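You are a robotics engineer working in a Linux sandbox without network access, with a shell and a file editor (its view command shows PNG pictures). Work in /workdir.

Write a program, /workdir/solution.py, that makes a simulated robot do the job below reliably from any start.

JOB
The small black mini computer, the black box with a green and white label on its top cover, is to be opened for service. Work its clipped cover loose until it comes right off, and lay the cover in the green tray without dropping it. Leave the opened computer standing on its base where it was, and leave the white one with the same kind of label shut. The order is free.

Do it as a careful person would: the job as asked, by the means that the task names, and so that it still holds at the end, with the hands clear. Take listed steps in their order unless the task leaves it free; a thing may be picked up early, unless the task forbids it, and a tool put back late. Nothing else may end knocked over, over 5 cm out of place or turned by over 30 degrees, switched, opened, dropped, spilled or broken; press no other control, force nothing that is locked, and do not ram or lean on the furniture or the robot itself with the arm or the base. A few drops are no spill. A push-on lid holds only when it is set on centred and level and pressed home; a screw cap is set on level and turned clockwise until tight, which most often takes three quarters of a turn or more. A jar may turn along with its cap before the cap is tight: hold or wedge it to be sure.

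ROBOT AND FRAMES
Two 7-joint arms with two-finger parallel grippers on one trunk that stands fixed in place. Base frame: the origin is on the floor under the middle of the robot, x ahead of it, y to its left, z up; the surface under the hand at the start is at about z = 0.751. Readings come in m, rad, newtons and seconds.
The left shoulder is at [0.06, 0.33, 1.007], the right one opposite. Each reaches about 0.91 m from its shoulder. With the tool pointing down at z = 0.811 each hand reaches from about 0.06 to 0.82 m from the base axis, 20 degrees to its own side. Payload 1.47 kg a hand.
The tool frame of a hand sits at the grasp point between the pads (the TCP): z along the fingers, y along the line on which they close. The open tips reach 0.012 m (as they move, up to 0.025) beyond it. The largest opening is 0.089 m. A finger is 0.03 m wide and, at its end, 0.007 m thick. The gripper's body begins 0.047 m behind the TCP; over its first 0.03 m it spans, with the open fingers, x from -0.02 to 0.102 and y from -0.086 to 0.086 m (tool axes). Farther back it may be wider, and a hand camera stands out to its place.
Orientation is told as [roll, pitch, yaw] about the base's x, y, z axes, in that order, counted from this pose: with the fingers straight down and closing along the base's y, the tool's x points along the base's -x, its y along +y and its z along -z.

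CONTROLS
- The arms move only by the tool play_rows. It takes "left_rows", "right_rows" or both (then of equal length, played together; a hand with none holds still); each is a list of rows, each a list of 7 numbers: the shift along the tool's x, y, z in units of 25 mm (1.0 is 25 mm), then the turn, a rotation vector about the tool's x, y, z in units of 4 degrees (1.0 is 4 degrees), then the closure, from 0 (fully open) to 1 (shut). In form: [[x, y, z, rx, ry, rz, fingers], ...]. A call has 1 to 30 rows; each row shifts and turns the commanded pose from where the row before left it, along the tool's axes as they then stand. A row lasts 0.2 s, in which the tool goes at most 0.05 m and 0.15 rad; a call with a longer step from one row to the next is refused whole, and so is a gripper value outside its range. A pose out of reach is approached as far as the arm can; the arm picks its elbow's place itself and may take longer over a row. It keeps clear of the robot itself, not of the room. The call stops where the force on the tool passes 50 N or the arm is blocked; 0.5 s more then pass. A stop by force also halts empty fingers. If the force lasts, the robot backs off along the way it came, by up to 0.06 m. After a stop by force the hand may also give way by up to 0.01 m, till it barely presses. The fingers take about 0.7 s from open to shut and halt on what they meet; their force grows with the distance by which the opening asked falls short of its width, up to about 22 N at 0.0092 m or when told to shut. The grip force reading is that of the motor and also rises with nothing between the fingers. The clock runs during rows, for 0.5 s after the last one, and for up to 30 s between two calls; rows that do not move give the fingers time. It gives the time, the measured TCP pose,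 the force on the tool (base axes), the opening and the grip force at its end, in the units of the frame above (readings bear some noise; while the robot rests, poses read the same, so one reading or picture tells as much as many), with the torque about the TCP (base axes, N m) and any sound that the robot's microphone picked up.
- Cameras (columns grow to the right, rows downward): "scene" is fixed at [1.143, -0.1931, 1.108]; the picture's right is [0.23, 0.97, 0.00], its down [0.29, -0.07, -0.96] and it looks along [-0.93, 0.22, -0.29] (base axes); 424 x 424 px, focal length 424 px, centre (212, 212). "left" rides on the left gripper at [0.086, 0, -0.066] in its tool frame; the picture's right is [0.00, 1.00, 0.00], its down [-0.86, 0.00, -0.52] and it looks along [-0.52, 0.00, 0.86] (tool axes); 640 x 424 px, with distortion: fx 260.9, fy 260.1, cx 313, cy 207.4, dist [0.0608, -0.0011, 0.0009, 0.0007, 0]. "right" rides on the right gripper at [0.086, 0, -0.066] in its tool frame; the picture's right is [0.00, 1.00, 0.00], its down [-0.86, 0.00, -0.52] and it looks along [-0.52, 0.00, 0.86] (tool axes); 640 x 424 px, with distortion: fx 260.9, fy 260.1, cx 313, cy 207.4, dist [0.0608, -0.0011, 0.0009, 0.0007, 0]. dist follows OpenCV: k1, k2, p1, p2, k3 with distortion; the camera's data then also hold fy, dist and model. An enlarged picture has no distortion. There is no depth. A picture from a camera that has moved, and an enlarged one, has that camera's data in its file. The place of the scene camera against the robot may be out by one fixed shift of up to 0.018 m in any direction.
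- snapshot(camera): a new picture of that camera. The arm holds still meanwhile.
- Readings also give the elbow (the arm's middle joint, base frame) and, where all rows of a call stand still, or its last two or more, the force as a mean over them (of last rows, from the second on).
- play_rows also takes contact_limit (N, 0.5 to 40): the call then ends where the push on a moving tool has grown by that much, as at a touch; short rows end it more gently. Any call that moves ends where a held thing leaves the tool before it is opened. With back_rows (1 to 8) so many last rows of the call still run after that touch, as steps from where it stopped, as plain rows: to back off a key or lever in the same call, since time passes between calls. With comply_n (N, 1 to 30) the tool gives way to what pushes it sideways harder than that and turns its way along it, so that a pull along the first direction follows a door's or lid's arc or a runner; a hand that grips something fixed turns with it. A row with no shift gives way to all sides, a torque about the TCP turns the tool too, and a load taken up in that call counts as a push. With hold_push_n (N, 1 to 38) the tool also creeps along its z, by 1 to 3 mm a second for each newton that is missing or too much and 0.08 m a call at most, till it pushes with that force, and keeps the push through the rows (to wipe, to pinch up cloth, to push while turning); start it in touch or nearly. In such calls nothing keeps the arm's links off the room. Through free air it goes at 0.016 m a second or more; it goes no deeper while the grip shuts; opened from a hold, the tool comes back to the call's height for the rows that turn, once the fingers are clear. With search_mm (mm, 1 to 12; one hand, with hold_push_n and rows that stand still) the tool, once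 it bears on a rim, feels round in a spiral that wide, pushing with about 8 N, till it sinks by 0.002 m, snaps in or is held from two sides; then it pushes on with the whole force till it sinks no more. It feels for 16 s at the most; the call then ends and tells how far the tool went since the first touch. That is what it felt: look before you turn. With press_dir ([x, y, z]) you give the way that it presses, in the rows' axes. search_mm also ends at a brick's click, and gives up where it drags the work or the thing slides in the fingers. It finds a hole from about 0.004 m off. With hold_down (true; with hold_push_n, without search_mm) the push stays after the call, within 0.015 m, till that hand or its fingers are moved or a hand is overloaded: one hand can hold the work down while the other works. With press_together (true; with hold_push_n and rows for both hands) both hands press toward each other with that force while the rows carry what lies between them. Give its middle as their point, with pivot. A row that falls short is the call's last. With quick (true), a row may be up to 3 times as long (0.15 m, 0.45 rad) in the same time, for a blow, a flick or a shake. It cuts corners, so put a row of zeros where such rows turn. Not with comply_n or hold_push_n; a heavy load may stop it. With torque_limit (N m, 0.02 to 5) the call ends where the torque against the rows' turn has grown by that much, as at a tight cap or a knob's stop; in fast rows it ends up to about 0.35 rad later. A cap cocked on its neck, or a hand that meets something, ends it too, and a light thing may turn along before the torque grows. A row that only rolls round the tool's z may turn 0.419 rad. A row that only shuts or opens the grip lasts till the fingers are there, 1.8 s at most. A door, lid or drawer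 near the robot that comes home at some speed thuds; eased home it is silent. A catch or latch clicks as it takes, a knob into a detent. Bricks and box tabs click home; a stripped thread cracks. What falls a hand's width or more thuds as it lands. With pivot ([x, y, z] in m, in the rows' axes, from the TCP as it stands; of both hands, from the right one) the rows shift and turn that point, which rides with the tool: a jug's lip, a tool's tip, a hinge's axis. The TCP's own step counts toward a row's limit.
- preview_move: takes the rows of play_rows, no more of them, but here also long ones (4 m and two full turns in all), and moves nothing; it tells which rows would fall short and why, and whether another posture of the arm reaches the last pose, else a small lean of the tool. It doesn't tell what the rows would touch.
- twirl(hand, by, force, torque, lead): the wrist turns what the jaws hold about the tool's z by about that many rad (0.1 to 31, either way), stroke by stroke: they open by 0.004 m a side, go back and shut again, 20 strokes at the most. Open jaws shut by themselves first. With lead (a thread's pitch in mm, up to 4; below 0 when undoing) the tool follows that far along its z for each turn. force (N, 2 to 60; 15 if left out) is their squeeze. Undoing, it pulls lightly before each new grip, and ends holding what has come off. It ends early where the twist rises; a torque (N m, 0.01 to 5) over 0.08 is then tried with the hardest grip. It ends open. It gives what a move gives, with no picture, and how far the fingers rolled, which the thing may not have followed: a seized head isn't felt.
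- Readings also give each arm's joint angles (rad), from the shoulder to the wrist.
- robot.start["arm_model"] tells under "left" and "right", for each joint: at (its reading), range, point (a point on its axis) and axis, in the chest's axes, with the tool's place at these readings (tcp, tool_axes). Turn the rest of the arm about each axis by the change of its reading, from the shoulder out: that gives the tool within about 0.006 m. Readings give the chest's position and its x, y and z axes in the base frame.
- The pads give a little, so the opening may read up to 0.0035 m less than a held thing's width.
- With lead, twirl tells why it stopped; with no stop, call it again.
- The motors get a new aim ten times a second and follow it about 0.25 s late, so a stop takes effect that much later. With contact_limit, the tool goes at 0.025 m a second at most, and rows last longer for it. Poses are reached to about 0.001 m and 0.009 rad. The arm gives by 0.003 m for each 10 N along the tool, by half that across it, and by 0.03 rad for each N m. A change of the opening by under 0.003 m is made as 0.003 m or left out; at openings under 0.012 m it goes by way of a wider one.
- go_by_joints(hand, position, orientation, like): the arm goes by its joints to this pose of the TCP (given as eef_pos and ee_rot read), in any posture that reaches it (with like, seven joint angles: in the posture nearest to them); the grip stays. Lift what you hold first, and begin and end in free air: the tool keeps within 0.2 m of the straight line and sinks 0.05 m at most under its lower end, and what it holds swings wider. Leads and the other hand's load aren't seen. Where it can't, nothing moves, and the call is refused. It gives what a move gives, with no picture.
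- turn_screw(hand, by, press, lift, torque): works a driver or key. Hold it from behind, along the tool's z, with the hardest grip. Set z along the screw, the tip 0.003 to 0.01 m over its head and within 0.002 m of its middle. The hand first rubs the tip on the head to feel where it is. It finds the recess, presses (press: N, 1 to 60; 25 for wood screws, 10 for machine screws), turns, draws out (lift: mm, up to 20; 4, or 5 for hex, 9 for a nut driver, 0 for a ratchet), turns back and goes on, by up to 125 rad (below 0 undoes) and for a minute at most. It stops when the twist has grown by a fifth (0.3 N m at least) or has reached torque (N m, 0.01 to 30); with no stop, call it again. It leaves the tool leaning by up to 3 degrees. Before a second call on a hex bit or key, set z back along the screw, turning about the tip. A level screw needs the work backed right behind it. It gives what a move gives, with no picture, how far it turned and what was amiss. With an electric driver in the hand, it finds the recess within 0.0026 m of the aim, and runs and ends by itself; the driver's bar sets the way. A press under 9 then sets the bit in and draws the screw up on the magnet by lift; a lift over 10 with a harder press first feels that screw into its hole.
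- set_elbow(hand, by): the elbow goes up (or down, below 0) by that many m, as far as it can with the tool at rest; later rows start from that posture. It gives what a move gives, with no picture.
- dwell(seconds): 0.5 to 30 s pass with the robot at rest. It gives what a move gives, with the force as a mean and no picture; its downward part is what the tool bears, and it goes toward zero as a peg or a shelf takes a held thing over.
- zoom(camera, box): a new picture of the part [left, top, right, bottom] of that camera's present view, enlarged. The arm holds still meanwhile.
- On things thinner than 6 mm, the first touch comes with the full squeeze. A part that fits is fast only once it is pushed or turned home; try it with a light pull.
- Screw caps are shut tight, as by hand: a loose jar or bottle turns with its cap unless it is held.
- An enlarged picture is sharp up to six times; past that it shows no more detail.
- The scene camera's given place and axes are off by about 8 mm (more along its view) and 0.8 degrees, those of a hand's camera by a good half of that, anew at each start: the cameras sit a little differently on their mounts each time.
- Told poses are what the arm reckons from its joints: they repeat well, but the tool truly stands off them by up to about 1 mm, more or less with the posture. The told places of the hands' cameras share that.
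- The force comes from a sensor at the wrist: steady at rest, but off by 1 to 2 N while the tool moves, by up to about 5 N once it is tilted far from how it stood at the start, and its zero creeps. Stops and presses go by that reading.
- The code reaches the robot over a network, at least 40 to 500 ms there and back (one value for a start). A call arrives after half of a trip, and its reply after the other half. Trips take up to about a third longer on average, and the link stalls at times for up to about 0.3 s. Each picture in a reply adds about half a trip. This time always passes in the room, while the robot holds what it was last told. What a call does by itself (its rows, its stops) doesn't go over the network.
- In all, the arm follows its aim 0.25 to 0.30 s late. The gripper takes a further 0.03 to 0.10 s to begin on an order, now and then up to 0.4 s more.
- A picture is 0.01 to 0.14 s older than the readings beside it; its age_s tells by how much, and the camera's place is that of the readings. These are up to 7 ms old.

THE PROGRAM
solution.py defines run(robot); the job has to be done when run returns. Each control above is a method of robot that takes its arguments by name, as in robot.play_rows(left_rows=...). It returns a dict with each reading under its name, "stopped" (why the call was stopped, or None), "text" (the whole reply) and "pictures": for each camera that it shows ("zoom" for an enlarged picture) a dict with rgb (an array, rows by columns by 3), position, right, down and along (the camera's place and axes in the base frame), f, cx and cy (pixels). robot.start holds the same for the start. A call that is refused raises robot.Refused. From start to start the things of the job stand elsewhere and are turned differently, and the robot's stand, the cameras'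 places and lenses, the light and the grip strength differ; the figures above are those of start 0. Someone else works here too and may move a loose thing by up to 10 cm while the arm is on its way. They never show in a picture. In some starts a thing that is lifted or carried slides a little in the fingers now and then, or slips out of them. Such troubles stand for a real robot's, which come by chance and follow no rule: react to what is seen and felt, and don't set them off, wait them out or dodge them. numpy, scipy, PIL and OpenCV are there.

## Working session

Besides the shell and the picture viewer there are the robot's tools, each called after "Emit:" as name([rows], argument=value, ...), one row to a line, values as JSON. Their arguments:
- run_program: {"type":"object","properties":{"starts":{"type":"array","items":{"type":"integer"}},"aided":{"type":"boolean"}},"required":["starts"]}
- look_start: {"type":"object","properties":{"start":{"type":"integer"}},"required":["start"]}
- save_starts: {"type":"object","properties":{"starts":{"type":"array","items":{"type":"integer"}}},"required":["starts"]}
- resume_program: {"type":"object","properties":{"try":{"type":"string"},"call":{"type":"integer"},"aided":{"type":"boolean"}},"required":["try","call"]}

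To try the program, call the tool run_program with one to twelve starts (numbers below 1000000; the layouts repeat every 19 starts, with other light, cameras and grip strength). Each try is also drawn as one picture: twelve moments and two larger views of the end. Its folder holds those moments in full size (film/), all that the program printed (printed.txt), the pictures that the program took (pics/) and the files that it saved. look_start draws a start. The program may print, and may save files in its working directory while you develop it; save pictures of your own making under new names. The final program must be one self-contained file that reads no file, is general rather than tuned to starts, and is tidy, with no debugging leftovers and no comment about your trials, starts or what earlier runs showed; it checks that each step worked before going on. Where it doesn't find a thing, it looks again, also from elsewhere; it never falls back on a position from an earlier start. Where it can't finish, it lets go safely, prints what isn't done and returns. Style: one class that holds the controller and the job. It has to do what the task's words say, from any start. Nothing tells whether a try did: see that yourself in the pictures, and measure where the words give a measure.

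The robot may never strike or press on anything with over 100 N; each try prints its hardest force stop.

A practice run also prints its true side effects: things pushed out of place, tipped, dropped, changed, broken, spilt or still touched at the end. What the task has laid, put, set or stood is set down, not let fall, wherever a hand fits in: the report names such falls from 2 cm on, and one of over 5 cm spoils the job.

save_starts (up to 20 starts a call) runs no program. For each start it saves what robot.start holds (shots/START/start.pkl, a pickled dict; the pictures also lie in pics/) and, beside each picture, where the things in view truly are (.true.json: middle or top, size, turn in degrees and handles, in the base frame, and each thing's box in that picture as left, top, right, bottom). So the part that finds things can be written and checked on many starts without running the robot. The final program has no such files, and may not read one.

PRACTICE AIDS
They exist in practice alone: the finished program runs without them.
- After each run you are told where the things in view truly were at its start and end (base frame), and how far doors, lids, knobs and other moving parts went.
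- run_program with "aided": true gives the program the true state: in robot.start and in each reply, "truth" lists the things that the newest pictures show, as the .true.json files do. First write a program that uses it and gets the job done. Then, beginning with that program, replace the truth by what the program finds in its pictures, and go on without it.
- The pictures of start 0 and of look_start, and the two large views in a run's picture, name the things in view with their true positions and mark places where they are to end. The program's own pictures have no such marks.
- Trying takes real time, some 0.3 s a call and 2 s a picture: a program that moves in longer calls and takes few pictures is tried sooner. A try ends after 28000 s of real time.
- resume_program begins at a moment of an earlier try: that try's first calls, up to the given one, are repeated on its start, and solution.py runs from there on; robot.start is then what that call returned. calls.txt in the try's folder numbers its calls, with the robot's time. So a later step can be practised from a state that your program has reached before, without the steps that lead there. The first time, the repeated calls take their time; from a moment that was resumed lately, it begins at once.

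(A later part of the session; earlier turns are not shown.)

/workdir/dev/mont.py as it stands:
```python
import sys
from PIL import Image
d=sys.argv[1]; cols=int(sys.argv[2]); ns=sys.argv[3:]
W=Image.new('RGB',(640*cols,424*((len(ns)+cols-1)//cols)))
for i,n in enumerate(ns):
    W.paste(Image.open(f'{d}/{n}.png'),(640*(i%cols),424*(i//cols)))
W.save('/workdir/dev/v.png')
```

```bash
cd /workdir && cat dev/sab.py; cat runs/017_start2/printed.txt; sed -n '/take_cover_off/,$p' runs/017_start2/log.txt | cut -c1-220 | head -150
```

```text
# ---- dev fault injection (practice only)
import inspect
def _sabotage(robot):
    key=min(KEYS,key=lambda s:np.abs(np.array(KEYS[s])-np.r_[robot.start['left_eef_pos'],robot.start['right_eef_pos']]).sum())
    sc=SCEN.get(key); print('scenario',key,sc)
    if not sc: return
    done=[False]; cnt=[0]
    if sc[0]=='drop':
        _,stack,mover,nth,frac,hand=sc; play=Job.play
        def p(self,h,rows,**o):
            names=[f.function for f in inspect.stack(0)]
            if not done[0] and h==mover and all(s in names for s in stack.split()) and 'move' in names:
                cnt[0]+=1
                if cnt[0]==nth:
                    done[0]=True; play(self,h,rows[:max(1,round(frac*len(rows)))],**o)
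                    play(self,hand,[[0]*6+[0.22]]*2); play(self,hand,[[0]*6+[self.closure[hand]]]*2)
                    self.state=dict(self.state,stopped='injected slip'); return 'injected slip'
            return play(self,h,rows,**o)
        Job.play=p
    if sc[0]=='slide':
        _,name,dx,dz,pitch=sc; take=Job.take
        def t(self,part,pose,along=0.0):
            if done[0] or part['name']!=name: return take(self,part,pose,along)
            done[0]=True; fa=Job.from_above
            Job.from_above=lambda s,pp,hh,al=0.0,turn=0.0: fa(s,pp,hh+dz,al+dx,turn)@s.frame(pitch=pitch)
            take(self,part,pose,along); Job.from_above=fa
            self.grasp=FINGERS_DOWN@self.frame((-along,0,part['grip_depth']-GRIP_REACH))
        Job.take=t
    if sc[0]=='belief':
        _,d=sc; find=Job.find; ft=Job.find_tray
        def f(self,part,height):
            if cnt[0]<2:
                cnt[0]+=1
                if d is None: self.last_seen.clear()
                else: self.last_seen['cover']=self.frame((*d,0))@self.last_seen['cover']
            return find(self,part,height)
        def g(self):
            if not done[0]: self.tray=None if d is None else self.tray+d
            done[0]=True; return ft(self)
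        Job.find=f; Job.find_tray=g
_run2=run
def run(robot):
    _instrument(); _sabotage(robot); _run(robot)
scenario 2 ('drop', 'clamp', 'left', 1, 0.6, 'left')
Trouble with 'take the cover off': the left hand did not get there: injected slip
Trouble with 'set the computer back': the left hand did not get there: stopped in row 4 (left hand): the force on the tool passed its limit at 50 N (the readings are from after the stop); the commanded pose is now the measured one
Trouble with 'set the computer back': the left hand did not get there: stopped in row 4 (left hand): the held thing left the tool; the commanded pose is now the measured one
Trouble with 'set the computer back': the left hand did not get there: stopped in row 4 (left hand): the force on the tool passed its limit at 50 N (the readings are from after the stop); the commanded pose is now the measured one
Trouble with 'set the computer back': the left hand did not get there: stopped in row 3 (left hand): the force on the tool passed its limit at 50 N (the readings are from after the stop); the commanded pose is now the measured one
Trouble with 'set the computer back': the left hand did not get there: stopped in row 4 (left hand): the held thing left the tool; the commanded pose is now the measured one
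Trouble with 'set the computer back': the left hand did not get there: stopped in row 4 (left hand): the force on the tool passed its limit at 50 N (the readings are from after the stop); the commanded pose is now the measured one
Trouble with 'set the computer back': the left hand did not get there: stopped in row 5 (left hand): the held thing left the tool; the commanded pose is now the measured one
Not done: set the computer back; clear the hands
> take_cover_off
 > swing_right 25
  play right list5 t=40 <0.6875 -0.2050 0.8502 h24.2 t90.0> w 0.0884 0.0887 F [-0.7, 0.1, 0.2] 
 > find cover 0.0270
  > close_look cover <0.6304 0.1683 0.7777 h-0.2 t0.0>
   play left list3 t=42 <0.6303 0.1680 0.8373 h-0.1 t0.2> w 0.0884 0.0887 F [-0.3, 0.0, 0.9] 
   look left 7
   locate cover <0.6304 0.1683 0.7777 h-0.2 t0.0> 0.1200 -> <0.6323 0.1694 0.7779 h-0.2 t0.5> 0.90
 > take cover <0.6323 0.1694 0.7779 h-0.2 t0.5>
  play left list2 t=44 <0.6305 0.1679 0.8374 h-0.1 t0.2> w 0.0755 0.0887 F [-0.3, 0.0, 0.8] 
  play left list1 t=45 <0.6317 0.1699 0.8110 h-0.7 t0.2> w 0.0755 0.0887 F [-0.3, -0.1, 0.6] 
  play left list8 t=47 <0.6332 0.1686 0.7891 h-0.2 t0.2> w 0.0755 0.0887 F [-0.2, 0.3, 0.5] 
  play left list2 t=48 <0.6332 0.1688 0.7890 h-0.2 t0.4> w 0.0677 0.0887 F [-0.4, 0.1, 0.4] 
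  play left list2 t=50 <0.6333 0.1689 0.7894 h-0.1 t0.5> w 0.0639 0.0887 F [-0.6, 0.2, 1.3] 
  > check_grasp
   look left 8
   locate cover <0.6323 0.1690 0.7779 h-0.1 t0.5> 0.0300 -> <0.6330 0.1687 0.7775 h-0.2 t0.8> 0.84
  = grasp <-0.0009 0.0000 0.0115 h0.0 t0.1> seen <-0.0003 0.0000 0.0119 h0.0 t0.6>
 > lift
  play left list7 t=52 <0.6329 0.1694 0.8877 h-0.1 t0.4> w 0.0639 0.0887 F [-0.2, 0.0, -1.0] 
 > clamp
  play right list2 t=54 <0.6874 -0.2050 0.8505 h-146.3 t90.0> w 0.0639 0.0887 F [-0.2, 0.0, 0.4] 
  play left list7 t=56 <0.6326 0.1695 0.8888 h39.7 t0.2> w 0.0639 0.0887 F [-0.7, -0.1, -0.6] 
  play left list2 t=57 <0.6325 0.1694 0.8886 h39.6 t0.2> w 0.0697 0.0887 F [-0.6, 0.0, 0.4]  heard: thud
  play left list2 t=58 <0.6325 0.1694 0.8886 h39.6 t0.2> w 0.0435 0.0887 F [-0.6, 0.0, 0.3] 
  !! clamp RuntimeError('the left hand did not get there: injected slip')
 !! take_cover_off RuntimeError('the left hand did not get there: injected slip')
> take_cover_off
 > swing_right 25
  play right list2 t=61 <0.6908 -0.2071 0.8511 h-134.5 t90.0> w 0.0435 0.0887 F [-0.2, 0.1, 0.4] 
 > find cover 0.0270
  > close_look cover <0.6330 0.1687 0.7777 h-0.2 t0.0>
   play left list8 t=63 <0.6328 0.1691 0.8372 h0.0 t0.2> w 0.0435 0.0887 F [-0.6, 0.1, 0.4] 
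   look left 9
   locate cover <0.6330 0.1687 0.7777 h-0.2 t0.0> 0.1200 -> <0.6317 0.1674 0.7774 h40.9 t1.8> 0.89
   play left list8 t=66 <0.6322 0.1676 0.8382 h40.9 t0.2> w 0.0435 0.0887 F [-0.4, 0.0, 0.7] 
   look left 10
   locate cover <0.6317 0.1674 0.7774 h40.9 t1.8> 0.1200 -> <0.6313 0.1670 0.7774 h40.9 t1.6> 0.88
 > take cover <0.6313 0.1670 0.7774 h40.9 t1.6>
  play left list2 t=68 <0.6321 0.1676 0.8383 h40.8 t0.2> w 0.0755 0.0887 F [-0.4, -0.1, 0.7] 
  play left list1 t=69 <0.6305 0.1673 0.8107 h40.8 t0.3> w 0.0755 0.0887 F [-0.3, 0.2, 0.3] 
  play left list8 t=71 <0.6322 0.1666 0.7879 h40.8 t0.2> w 0.0755 0.0887 F [-0.2, 0.2, 0.4] 
  play left list2 t=73 <0.6322 0.1666 0.7879 h40.8 t0.2> w 0.0677 0.0887 F [-0.2, 0.1, 0.4] 
  play left list2 t=74 <0.6314 0.1675 0.7881 h40.9 t0.1> w 0.0639 0.0887 F [-2.4, 1.8, 1.8] 
  > check_grasp
   look left 11
   locate cover <0.6311 0.1672 0.7774 h40.9 t0.0> 0.0300 -> <0.6319 0.1673 0.7772 h40.9 t1.8> 0.83
  = grasp <-0.0004 0.0000 0.0107 h0.0 t0.1> seen <0.0003 0.0000 0.0109 h0.0 t1.3>
 > lift
  play left list7 t=77 <0.6310 0.1665 0.8882 h40.9 t0.3> w 0.0639 0.0887 F [-0.2, 0.4, -0.1]  heard: pop
 > clamp
  play right list2 t=78 <0.6907 -0.2069 0.8512 h-144.5 t90.0> w 0.0639 0.0887 F [-0.3, 0.2, 0.4] 
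  play left list6 t=80 <0.6331 0.1703 0.8886 h66.1 t0.3> w 0.0639 0.0887 F [-0.3, -0.2, 0.5] 
  > swing_right 0
   play right list19 t=84 <0.5800 0.0498 0.8503 h57.2 t90.0> w 0.0639 0.0887 F [-0.1, 0.0, 0.5] 
  > check_grasp
   look left 12
   locate cover <0.6330 0.1698 0.8778 h66.1 t0.2> 0.0300 -> <0.6335 0.1702 0.8775 h66.1 t2.0> 0.83
  = grasp <-0.0004 0.0000 0.0107 h0.0 t0.1> seen <0.0002 0.0000 0.0110 h0.0 t1.4>
  play left list1 t=86 <0.6320 0.1696 0.8885 h66.1 t0.3> w 0.0639 0.0887 F [-0.3, 0.2, 0.4] 
  play right list2 t=87 <0.6055 0.1079 0.8504 h-103.4 t90.0> w 0.0639 0.0887 F [-0.3, -0.3, 0.1] 
  play right list16 t=91 <0.6235 0.1494 0.8504 h-95.4 t90.0> w 0.0639 0.0887 F [0.1, -0.2, 0.3] 
  play right list2 t=92 <0.6235 0.1494 0.8505 h-90.3 t90.0> w 0.0639 0.066 F [0.1, 0.0, 0.4] 
  play right list2 t=93 <0.6235 0.1494 0.8504 h-90.4 t90.0> w 0.0639 0.0439 F [0.0, 0.0, 0.4] 
> lay_cover
 > find_tray
  > make_way list3
   > swing_right 27.9159
    play right list24 t=99 <0.6980 -0.2377 0.8516 h22.9 t89.8> w 0.0639 0.0439 F [-0.2, -0.1, 0.5] 
   play left list19 t=104 <0.4595 -0.1416 0.9194 h-49.6 t0.4> w 0.0639 0.0439 F [-0.4, 0.4, -0.3] 
  look left 13
  locate_tray left [ 0.481 -0.168] 0.1200 -> [ 0.4735 -0.159 ] 
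 > set_down <0.4735 -0.1590 0.7617 h-49.8 t0.0> 0.0360
  > check_grasp
   look left 14
   locate cover <0.4593 -0.1412 0.9087 h-49.6 t0.3> 0.0300 -> <0.4598 -0.1420 0.9083 h-49.5 t2.1> 0.87
  = grasp <-0.0004 0.0000 0.0107 h0.0 t0.1> seen <0.0006 0.0000 0.0111 h0.0 t1.2>
  play left list3 t=106 <0.4730 -0.1594 0.8384 h-50.0 t0.2> w 0.0639 0.0439 F [-0.3, 0.2, -0.3] 
  > check_grasp
   look left 15
   locate cover <0.4727 -0.1591 0.8277 h-50.0 t0.2> 0.0300 -> <0.4731 -0.1598 0.8273 h-50.1 t2.0> 0.87
  = grasp <-0.0004 0.0000 0.0107 h0.0 t0.1> seen <0.0004 0.0000 0.0111 h0.0 t1.3>
  play left list1 t=107 <0.4744 -0.1592 0.8078 h-49.8 t0.2> w 0.0639 0.0439 F [-0.3, 0.3, 0.2] 
  play left list16 t=111 <0.4744 -0.1597 0.7732 h-49.8 t0.0> w 0.0639 0.0439 F [-0.4, 0.2, 0.5] TOUCH
  > let_go cover
   play left list2 t=112 <0.4744 -0.1597 0.7731 h-49.8 t0.0> w 0.0734 0.0439 F [-0.4, 0.2, -0.1] 
   play left list2 t=114 <0.4741 -0.1599 0.8235 h-49.8 t0.1> w 0.0734 0.0439 F [-0.5, 0.0, 0.3] 
 > find cover 0.0090
  > close_look cover <0.4735 -0.1590 0.7597 h-49.8 t0.0>
   play left list3 t=115 <0.4740 -0.1585 0.8382 h-49.8 t0.1> w 0.0734 0.0439 F [-0.7, -0.1, 0.1] 
   look left 16
   locate cover <0.4735 -0.1590 0.7597 h-49.8 t0.0> 0.1200 -> <0.4741 -0.1601 0.7617 h-49.5 t1.1> 0.89
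> set_base_back
 > swing_right 35
  play right list4 t=117 <0.7019 -0.3171 0.8506 h27.6 t89.8> w 0.0734 0.0439 F [-0.1, -0.3, 0.2] 
 > find base 0.0220
  play left list16 t=121 <0.4982 0.2003 1.0612 h-16.1 t20.1> w 0.0734 0.0439 F [-0.1, 0.2, 0.4] 
  look left 17
  spot base [0.55 0.2 ] 0.0220 -> <0.6280 0.1680 0.7727 h40.0 t0.0> 0.78
  > close_look base <0.6280 0.1680 0.7727 h40.0 t0.0>
   play left list16 t=127 <0.6278 0.1673 0.8372 h39.8 t0.2> w 0.0734 0.0439 F [-0.9, 0.2, 0.5] 
   look left 18
   locate base <0.6280 0.1680 0.7727 h40.0 t0.0> 0.1200 -> <0.6327 0.1688 0.7737 h41.6 t2.1> 0.78
 > take base <0.6327 0.1688 0.7737 h41.6 t2.1>
  play left list2 t=128 <0.6275 0.1672 0.8367 h39.8 t0.2> w 0.0734 0.0439 F [-0.6, 0.3, 0.2] 
  play left list1 t=130 <0.6329 0.1698 0.8034 h41.4 t0.3> w 0.0734 0.0439 F [-0.5, 0.1, 0.1] 
  play left list8 t=132 <0.6331 0.1690 0.7817 h41.9 t0.1> w 0.0734 0.0439 F [-0.6, 0.0, 0.3] 
  play left list2 t=134 <0.6329 0.1681 0.7818 h41.9 t0.1> w 0.0663 0.0439 F [-0.5, -0.1, 0.1] 
  play left list2 t=136 <0.6325 0.1684 0.7820 h41.7 t0.3> w 0.0629 0.0439 F [0.1, 0.8, 0.2] 
  > check_grasp
   look left 19
   locate base <0.6328 0.1687 0.7737 h41.7 t0.3> 0.0300 -> <0.6330 0.1689 0.7725 h41.5 t2.4> 0.73
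  = grasp <0.0004 0.0000 0.0083 h0.0 t0.1> seen <0.0007 0.0000 0.0095 h0.0 t2.2>
 > lift
  play left list8 t=138 <0.6308 0.1669 0.7888 h41.4 t1.1> w 0.0626 0.0439 F [1.7, -0.2, -2.0] TOUCH stops so far: 1, the hardest at 50 N stopped in row 4 (left hand): the force on the tool passed its limit at 50 N (the r
  !! lift RuntimeError('the left hand did not get there: stopped in row 4 (left hand): the force on the tool passed its limit at 50 N (the readings are from after the stop); the commanded pose is now the measured one')
 !! set_base_back RuntimeError('the left hand did not get there: stopped in row 4 (left hand): the force on the tool passed its limit at 50 N (the readings are from after the stop); the commanded pose is now the measured
> set_base_back
 > swing_right 10
  play right list19 t=144 <0.6374 -0.0477 0.8499 h-14.1 t90.0> w 0.0626 0.0439 F [0.1, -0.3, 0.2]  stops so far: 1, the hardest at 50 N
 > set_down <0.6323 0.1694 0.7729 h-0.2 t0.0> 0.0220
  > check_grasp
   look left 20
   locate base <0.6308 0.1668 0.7798 h41.3 t1.1> 0.0300 -> <0.6328 0.1687 0.7724 h41.4 t2.3> 0.74
  = grasp <0.0032 0.0000 0.0157 h0.0 t2.0> seen <0.0032 0.0000 0.0157 h0.0 t2.0>
  play left list6 t=145 <0.6282 0.1686 0.8187 h17.3 t1.1> w 0.0435 0.0439 F [0.1, 0.1, 0.0] TOUCH stops so far: 1, the hardest at 50 N stopped in row 4 (left hand): the held thing left the tool; the commanded pose is now
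  !! set_down RuntimeError('the left hand did not get there: stopped in row 4 (left hand): the held thing left the tool; the commanded pose is now the measured one')
 !! set_base_back RuntimeError('the left hand did not get there: stopped in row 4 (left hand): the held thing left the tool; the commanded pose is now the measured one')
> set_base_back
 > swing_right 35
  play right list19 t=151 <0.7016 -0.3187 0.8505 h-10.2 t89.9> w 0.0435 0.0439 F [-0.4, 0.0, 0.6]  stops so far: 1, the hardest at 50 N
 > find base 0.0220
  > close_look base <0.6328 0.1687 0.7727 h41.4 t0.0>
   play left list6 t=153 <0.6324 0.1686 0.8376 h41.3 t0.3> w 0.0435 0.0439 F [-0.1, 0.1, -0.1]  stops so far: 1, the hardest at 50 N
   look left 21
   locate base <0.6328 0.1687 0.7727 h41.4 t0.0> 0.1200 -> <0.6325 0.1687 0.7742 h41.4 t1.8> 0.78
 > take base <0.6325 0.1687 0.7742 h41.4 t1.8>
  play left list2 t=155 <0.6324 0.1686 0.8377 h41.3 t0.3> w 0.0734 0.0439 F [-0.1, 0.3, 0.0]  stops so far: 1, the hardest at 50 N
  play left list1 t=157 <0.6335 0.1684 0.8046 h41.3 t0.2> w 0.0734 0.0439 F [0.1, 0.1, 0.0]  stops so far: 1, the hardest at 50 N
  play left list8 t=159 <0.6321 0.1686 0.7821 h41.8 t0.3> w 0.0734 0.0439 F [-0.1, 0.2, -0.1]  stops so far: 1, the hardest at 50 N
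  play left list2 t=161 <0.6310 0.1690 0.7821 h41.8 t0.3> w 0.0663 0.0439 F [-0.1, 0.2, -0.2]  stops so far: 1, the hardest at 50 N
  play left list2 t=163 <0.6315 0.1682 0.7827 h41.5 t0.2> w 0.0626 0.0439 F [-0.7, -0.2, 4.1]  stops so far: 1, the hardest at 50 N
  > check_grasp
   look left 22
   locate base <0.6323 0.1690 0.7742 h41.5 t0.2> 0.0300 -> <0.6326 0.1689 0.7723 h41.4 t2.2> 0.73
  = grasp <0.0011 0.0000 0.0085 h0.0 t0.0> seen <0.0013 0.0000 0.0104 h0.0 t2.0>
 > lift
  play left list8 t=164 <0.6309 0.1675 0.7852 h41.2 t0.4> w 0.0626 0.0439 F [4.9, -2.5, -1.8] TOUCH stops so far: 2, the hardest at 50 N stopped in row 4 (left hand): the force on the tool passed its limit at 50 N (the r
  !! lift RuntimeError('the left hand did not get there: stopped in row 4 (left hand): the force on the tool passed its limit at 50 N (the readings are from after the stop); the commanded pose is now the measured one')
 !! set_base_back RuntimeError('the left hand did not get there: stopped in row 4 (left hand): the force on the tool passed its limit at 50 N (the readings are from after the stop); the commanded pose is now the measured
```

```bash
cd /workdir && sed -n 395,425p dev/main.py; cat runs/017_start3/printed.txt | cut -c1-200; sed -n '/> lay_cover/,$p' runs/017_start3/log.txt | cut -c1-200 | head -60; python3 dev/mont.py runs/017_start2 2 look18 look17 && cp dev/v.png dev/v2.png; ls runs/017_start3
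```

```text
        self.confirm(hand, goal)

    def grip(self, hand, opening):
        self.closure[hand] = float(np.clip(1 - opening / FULL_OPENING, 0, 1))
        self.play(hand, [[0] * 6 + [self.closure[hand]]] * 2)

    def squeeze(self, hand, part):
        """Close on the part in two stages, so that no finger knocks against it."""
        self.grip(hand, part["width"] + 0.004)
        self.grip(hand, SQUEEZE)

    def at_least(self, pose, height):
        """The pose, raised if need be to that height over the desk."""
        return self.raised(pose, max(0.0, self.desk + height - pose[2, 3]))

    def route(self, goal, height):
        """Poses that take the left hand up, across at that height over the desk, and down."""
        return [self.within_reach(self.at_least(pose, height)) for pose in (self.tool(LEFT), goal)] + [goal]

    def swing_right(self, angle):
        """Draw the right hand back to standby and swing it to that angle beside the station."""
        toward = np.linalg.inv(self.station)[:3, :3] @ self.tool(RIGHT)[:3, 2]
        angles = np.linspace(-self.bearing(toward), angle, int(abs(self.bearing(toward) + angle) / 3) + 2)
        self.move(RIGHT, *[self.from_side(STANDBY, swing) for swing in angles], step=0.03)

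    # ----------------------------------------------------------------- finding

    def survey(self):
        """Pictures from one vantage after another, each with the place that it looks down on."""
        for x, y in VANTAGES:
            heading = self.bearing((x, y) - SHOULDER[LEFT][:2])
scenario 3 ('drop', 'make_way', 'left', 1, 0.5, 'left')
Trouble with 'lay the cover in the tray': the left hand did not get there: injected slip
Trouble with 'lay the cover in the tray': the fingers missed the cover
Trouble with 'lay the cover in the tray': the fingers missed the cover
Trouble with 'lay the cover in the tray': the fingers missed the cover
Trouble with 'lay the cover in the tray': the fingers missed the cover
Trouble with 'lay the cover in the tray': the fingers missed the cover
Trouble with 'lay the cover in the tray': the fingers missed the cover
Trouble with 'lay the cover in the tray': the fingers missed the cover
Not done: lay the cover in the tray; set the computer back; clear the hands
> lay_cover
 > find_tray
  > make_way list3
   > swing_right 26.8175
    play right list22 t=96 <0.7614 -0.2046 0.8500 h81.8 t90.0> w 0.0641 0.0623 F [-0.3, 0.2, -0.5] 
   play left list9 t=99 <0.5931 0.0526 0.9251 h10.8 t0.2> w 0.0641 0.0623 F [-0.1, 0.0, -0.4] 
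   play left list2 t=100 <0.5933 0.0524 0.9247 h10.8 t0.2> w 0.0695 0.0623 F [0.0, -0.1, -0.1]  heard: thud
   play left list2 t=102 <0.5933 0.0524 0.9247 h10.8 t0.2> w 0.0436 0.0623 F [-0.1, -0.2, -0.2] 
   !! make_way RuntimeError('the left hand did not get there: injected slip')
  !! find_tray RuntimeError('the left hand did not get there: injected slip')
 !! lay_cover RuntimeError('the left hand did not get there: injected slip')
> lay_cover
 > swing_right 35
  play right list7 t=106 <0.7726 -0.3064 0.8501 h-4.4 t89.9> w 0.0436 0.0623 F [-0.6, 0.2, -0.9] 
 > find cover 0.0090
  > close_look cover <0.6824 0.2186 0.7592 h66.6 t0.0>
   play left list19 t=111 <0.6834 0.2185 0.8378 h66.4 t0.2> w 0.0436 0.0623 F [-0.4, -0.3, -0.1] 
   look left 11
   locate cover <0.6824 0.2186 0.7592 h66.6 t0.0> 0.1200 -> <0.5989 0.0492 0.7585 h11.9 t0.7> 0.73
   play left list20 t=117 <0.5989 0.0488 0.8366 h11.9 t0.3> w 0.0436 0.0623 F [0.0, 0.0, 0.0] 
   look left 12
   locate cover <0.5989 0.0492 0.7585 h11.9 t0.7> 0.1200 -> <0.5981 0.0497 0.7579 h13.4 t0.4> 0.91
 > take cover <0.5981 0.0497 0.7579 h13.4 t0.4>
  play left list2 t=120 <0.5986 0.0490 0.8365 h11.9 t0.3> w 0.0756 0.0623 F [-0.3, -0.3, 0.0] 
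  play left list2 t=121 <0.5985 0.0488 0.7933 h13.2 t0.4> w 0.076 0.0623 F [-0.6, -0.7, 4.1] 
  play left list9 t=123 <0.5983 0.0483 0.7924 h13.3 t0.7> w 0.0756 0.0623 F [-0.2, -1.1, 1.0] TOUCH
  > let_go cover
   play left list2 t=124 <0.5987 0.0504 0.7916 h13.3 t0.1> w 0.0727 0.0623 F [-0.4, -0.4, -0.2] 
   play left list2 t=126 <0.5978 0.0500 0.8414 h13.3 t0.1> w 0.0727 0.0623 F [-0.4, -0.2, -0.2] 
  !! take RuntimeError('the fingers missed the cover')
 !! lay_cover RuntimeError('the fingers missed the cover')
> lay_cover
 > swing_right 35
  play right list2 t=129 <0.7726 -0.3064 0.8499 h4.8 t89.9> w 0.0727 0.0623 F [-0.2, 0.0, -0.5] 
 > find cover 0.0090
  > close_look cover <0.5981 0.0497 0.7592 h13.4 t0.0>
   play left list3 t=130 <0.5982 0.0499 0.8376 h13.3 t0.1> w 0.0727 0.0623 F [0.0, -0.2, 0.0] 
   look left 13
   locate cover <0.5981 0.0497 0.7592 h13.4 t0.0> 0.1200 -> <0.5981 0.0494 0.7583 h13.4 t0.1> 0.90
 > take cover <0.5981 0.0494 0.7583 h13.4 t0.1>
  play left list2 t=133 <0.5982 0.0499 0.8377 h13.3 t0.1> w 0.0756 0.0623 F [-0.2, -0.2, -0.1] 
  play left list2 t=134 <0.5978 0.0495 0.7906 h13.8 t0.2> w 0.0756 0.0623 F [-0.3, 0.0, 0.1] 
  play left list8 t=136 <0.5978 0.0491 0.7867 h13.8 t0.2> w 0.076 0.0623 F [0.1, -0.5, 1.1] TOUCH
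  > let_go cover
   play left list2 t=138 <0.5978 0.0492 0.7871 h13.3 t0.4> w 0.0731 0.0623 F [-1.1, -0.2, 1.9] 
   play left list2 t=139 <0.5977 0.0497 0.8360 h13.3 t0.1> w 0.0727 0.0623 F [-0.2, -0.3, -0.2] 
  !! take RuntimeError('the fingers missed the cover')
 !! lay_cover RuntimeError('the fingers missed the cover')
> lay_cover
 > swing_right 35
  play right list2 t=142 <0.7726 -0.3063 0.8499 h2.2 t89.9> w 0.0727 0.0623 F [-0.3, -0.2, -0.4] 
 > find cover 0.0090
  > close_look cover <0.5981 0.0494 0.7592 h13.4 t0.0>
   play left list3 t=144 <0.5981 0.0485 0.8372 h13.7 t0.2> w 0.0727 0.0623 F [-0.4, -0.6, -0.1] 
   look left 14
   locate cover <0.5981 0.0494 0.7592 h13.4 t0.0> 0.1200 -> <0.5981 0.0495 0.7585 h13.5 t0.3> 0.90
 > take cover <0.5981 0.0495 0.7585 h13.5 t0.3>
  play left list2 t=146 <0.5981 0.0485 0.8372 h13.8 t0.1> w 0.0756 0.0623 F [-0.5, -0.5, 0.0] 
  play left list2 t=148 <0.5983 0.0500 0.7926 h13.3 t0.3> w 0.076 0.0623 F [-1.0, -1.2, 2.3] 
  play left list8 t=150 <0.5992 0.0494 0.7866 h13.4 t0.3> w 0.076 0.0623 F [-0.3, -0.5, 0.7] TOUCH
calls.txt
film
film.png
log.txt
look01.pkl
look01.png
look02.pkl
look02.png
look03.pkl
look03.png
look04.pkl
look04.png
look05.pkl
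look05.png
look06.pkl
look06.png
look07.pkl
look07.png
look08.pkl
look08.png
look09.pkl
look09.png
look10.pkl
look10.png
look11.pkl
look11.png
look12.pkl
look12.png
look13.pkl
look13.png
look14.pkl
look14.png
look15.pkl
look15.png
look16.pkl
look16.png
look17.pkl
look17.png
look18.pkl
look18.png
pics
printed.txt
solution.py
```

View /workdir/runs/017_start2/look18.png

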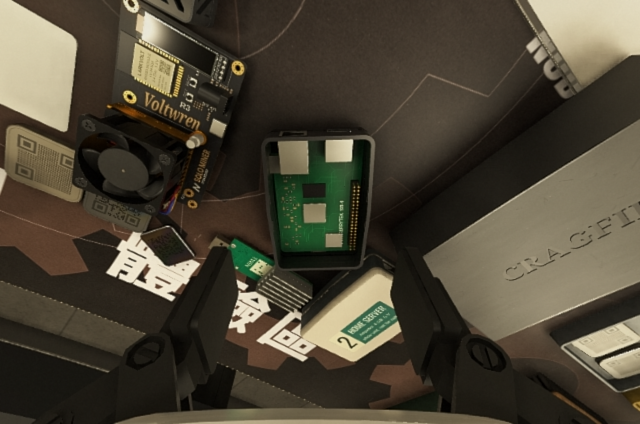

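View /workdir/runs/017_start3/look13.png

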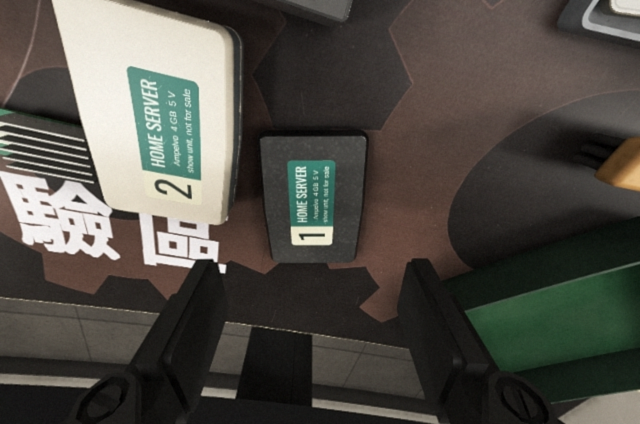

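```bash
cd /workdir && cat runs/017_start4/printed.txt | cut -c1-200; sed -n '/> lay_cover/,$p' runs/017_start4/log.txt | grep -v -E 'look left|check_grasp|= grasp' | cut -c1-230 | head -90
```

```text
scenario 4 ('drop', 'make_way', 'right', 1, 0.2, 'right')
Trouble with 'lay the cover in the tray': the right hand did not get there: injected slip
Trouble with 'set the computer back': the right hand did not get there: out of reach
Trouble with 'set the computer back': the right hand did not get there: out of reach
Trouble with 'set the computer back': the left hand did not get there: out of reach
Done: the cover lies in the tray and the opened computer stands in its place.
> lay_cover
 > find_tray
  > make_way list3
   > swing_right 28.8846
    play right list5 t=82 <0.5450 0.0330 0.8510 h-71.3 t89.9> w 0.064 0.0624 F [0.2, 0.6, -2.3] 
    play right list2 t=84 <0.5451 0.0332 0.8511 h106.5 t90.0> w 0.064 0.0696 F [0.3, 0.3, -1.3]  heard: thud
    play right list2 t=85 <0.5451 0.0332 0.8510 h111.0 t90.0> w 0.064 0.0436 F [0.3, 0.3, -1.4] 
    !! swing_right RuntimeError('the right hand did not get there: injected slip')
   !! make_way RuntimeError('the right hand did not get there: injected slip')
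  !! find_tray RuntimeError('the right hand did not get there: injected slip')
 !! lay_cover RuntimeError('the right hand did not get there: injected slip')
> lay_cover
 > find_tray
  > make_way list3
   > swing_right 28.8846
    play right list11 t=90 <0.6588 -0.2304 0.8525 h116.6 t90.0> w 0.064 0.0436 F [-0.3, 0.3, -1.2] 
   play left list20 t=96 <0.3973 -0.1327 0.9196 h-53.8 t0.4> w 0.064 0.0436 F [-0.2, 0.1, 0.3] 
  locate_tray left [ 0.418  -0.1605] 0.1200 -> [ 0.421  -0.1605] 
 > set_down <0.4210 -0.1605 0.7621 h-53.6 t0.0> 0.0360
   locate cover <0.3974 -0.1327 0.9088 h-53.8 t0.3> 0.0300 -> <0.3975 -0.1320 0.9085 h-53.9 t0.4> 0.81
  play left list3 t=98 <0.4209 -0.1598 0.8381 h-53.8 t0.2> w 0.064 0.0436 F [-0.2, 0.2, 0.2] 
   locate cover <0.4209 -0.1598 0.8273 h-53.8 t0.2> 0.0300 -> <0.4212 -0.1593 0.8273 h-53.9 t0.2> 0.82
  play left list1 t=100 <0.4207 -0.1602 0.8092 h-53.8 t0.2> w 0.064 0.0436 F [0.2, -0.1, -0.5] 
  play left list17 t=104 <0.4211 -0.1606 0.7743 h-53.3 t0.4> w 0.064 0.0436 F [0.5, -0.2, 0.8] TOUCH
  > let_go cover
   play left list2 t=106 <0.4211 -0.1606 0.7742 h-53.3 t0.4> w 0.0736 0.0436 F [0.2, 0.0, 0.3] 
   play left list2 t=107 <0.4210 -0.1601 0.8244 h-53.3 t0.4> w 0.0736 0.0436 F [0.0, 0.0, 0.3] 
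 > find cover 0.0090
  > close_look cover <0.4210 -0.1605 0.7601 h-53.6 t0.0>
   play left list3 t=108 <0.4207 -0.1607 0.8383 h-53.8 t0.2> w 0.0736 0.0436 F [-0.1, 0.4, 0.1] 
   locate cover <0.4210 -0.1605 0.7601 h-53.6 t0.0> 0.1200 -> <0.4208 -0.1608 0.7622 h-53.8 t0.2> 0.91
> set_base_back
 > swing_right 35
  play right list5 t=112 <0.6647 -0.2939 0.8504 h108.2 t90.0> w 0.0736 0.0436 F [-0.2, 0.5, -1.1] 
 > find base 0.0220
  play left list17 t=116 <0.4999 0.2002 1.0609 h-16.2 t19.9> w 0.0736 0.0436 F [-0.3, -0.3, -0.7] 
  spot base [0.55 0.2 ] 0.0220 -> <0.5420 -0.0080 0.7731 h100.0 t0.0> 0.55
  > close_look base <0.5420 -0.0080 0.7731 h100.0 t0.0>
   play left list24 t=124 <0.5418 -0.0088 0.8384 h99.8 t0.4> w 0.0736 0.0436 F [0.0, -0.1, 0.1] 
   locate base <0.5420 -0.0080 0.7731 h100.0 t0.0> 0.1200 -> <0.5405 -0.0065 0.7749 h95.6 t1.1> 0.59
 > take base <0.5405 -0.0065 0.7749 h95.6 t1.1>
  play left list2 t=127 <0.5417 -0.0086 0.8373 h99.8 t0.4> w 0.0736 0.0436 F [0.1, 0.0, 0.3] 
  play left list1 t=128 <0.5399 -0.0065 0.8041 h95.9 t0.4> w 0.0736 0.0436 F [0.2, -0.2, 0.0] 
  play left list8 t=131 <0.5406 -0.0062 0.7831 h95.4 t0.2> w 0.0736 0.0436 F [0.1, -0.3, 0.3] 
  play left list2 t=132 <0.5406 -0.0062 0.7833 h95.4 t0.2> w 0.0664 0.0436 F [0.0, -0.2, 0.3] 
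  play left list2 t=134 <0.5407 -0.0062 0.7835 h95.4 t0.3> w 0.0624 0.0436 F [-0.1, 0.1, 1.1] 
   locate base <0.5408 -0.0064 0.7749 h95.4 t0.3> 0.0300 -> None 
 > lift
  play left list8 t=137 <0.5416 -0.0066 0.8887 h95.4 t0.1> w 0.0624 0.0436 F [0.1, -0.1, -0.7] 
 > swing_right 10
  play right list10 t=140 <0.6014 -0.0562 0.8489 h124.8 t89.8> w 0.0624 0.042 F [11.8, -13.4, -6.6] 
  !! swing_right RuntimeError('the right hand did not get there: out of reach')
 !! set_base_back RuntimeError('the right hand did not get there: out of reach')
> set_base_back
 > swing_right 10
  play right list2 t=142 <0.5982 -0.0516 0.8490 h100.5 t89.7> w 0.0624 0.0404 F [19.0, -21.8, -11.1] 
  !! swing_right RuntimeError('the right hand did not get there: out of reach')
 !! set_base_back RuntimeError('the right hand did not get there: out of reach')
> set_base_back
 > swing_right 10
  play right list2 t=145 <0.5949 -0.0430 0.8512 h25.8 t89.9> w 0.0624 0.04 F [20.4, -22.5, -9.9] 
 > set_down <0.5833 0.1693 0.7731 h0.6 t0.0> 0.0220
   locate base <0.5362 0.0047 0.8780 h95.5 t2.3> 0.0300 -> <0.5352 0.0135 0.8788 h96.6 t1.5> 0.55
  play left list14 t=149 <0.5815 0.1558 0.8323 h0.5 t4.1> w 0.0624 0.0436 F [0.3, 0.1, -0.4] 
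  !! set_down RuntimeError('the left hand did not get there: out of reach')
 !! set_base_back RuntimeError('the left hand did not get there: out of reach')
> set_base_back
 > swing_right 10
  play right list2 t=152 <0.5929 -0.0419 0.8513 h-159.3 t89.7> w 0.0624 0.0436 F [0.3, 0.2, -1.4] 
 > set_down <0.5833 0.1693 0.7731 h0.6 t0.0> 0.0220
   locate base <0.5905 0.1562 0.8243 h0.7 t2.2> 0.0300 -> <0.5910 0.1571 0.8238 h1.3 t2.6> 0.74
  play left list1 t=153 <0.5733 0.1700 0.8335 h0.6 t5.5> w 0.0624 0.0436 F [0.0, 0.1, -1.0] 
   locate base <0.5832 0.1701 0.8260 h0.6 t0.1> 0.0300 -> <0.5831 0.1707 0.8256 h1.3 t0.3> 0.74
  play left list1 t=155 <0.5736 0.1681 0.8025 h0.5 t5.5> w 0.0624 0.0436 F [0.1, -0.3, -0.6] 
  play left list12 t=158 <0.5735 0.1698 0.7816 h0.6 t5.4> w 0.0624 0.0436 F [-0.1, -0.1, 0.3] TOUCH
  > let_go base
   play left list2 t=159 <0.5735 0.1698 0.7816 h0.6 t5.4> w 0.0716 0.0436 F [0.0, -0.3, 0.4] 
   play left list2 t=161 <0.5683 0.1694 0.8311 h0.6 t5.4> w 0.0716 0.0436 F [-0.1, 0.0, -0.2] 
 > find base 0.0220
  > close_look base <0.5833 0.1693 0.7731 h0.6 t0.0>
   play left list3 t=162 <0.5839 0.1697 0.8382 h0.5 t0.1> w 0.0716 0.0436 F [-0.2, 0.0, 0.1] 
   locate base <0.5833 0.1693 0.7731 h0.6 t0.0> 0.1200 -> <0.5837 0.1703 0.7743 h1.4 t0.6> 0.79
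> clear_hands
 play left list3 t=164 <0.5829 0.1695 0.9374 h0.5 t0.0> w 0.0716 0.0436 F [-0.1, -0.1, -0.1] 
```

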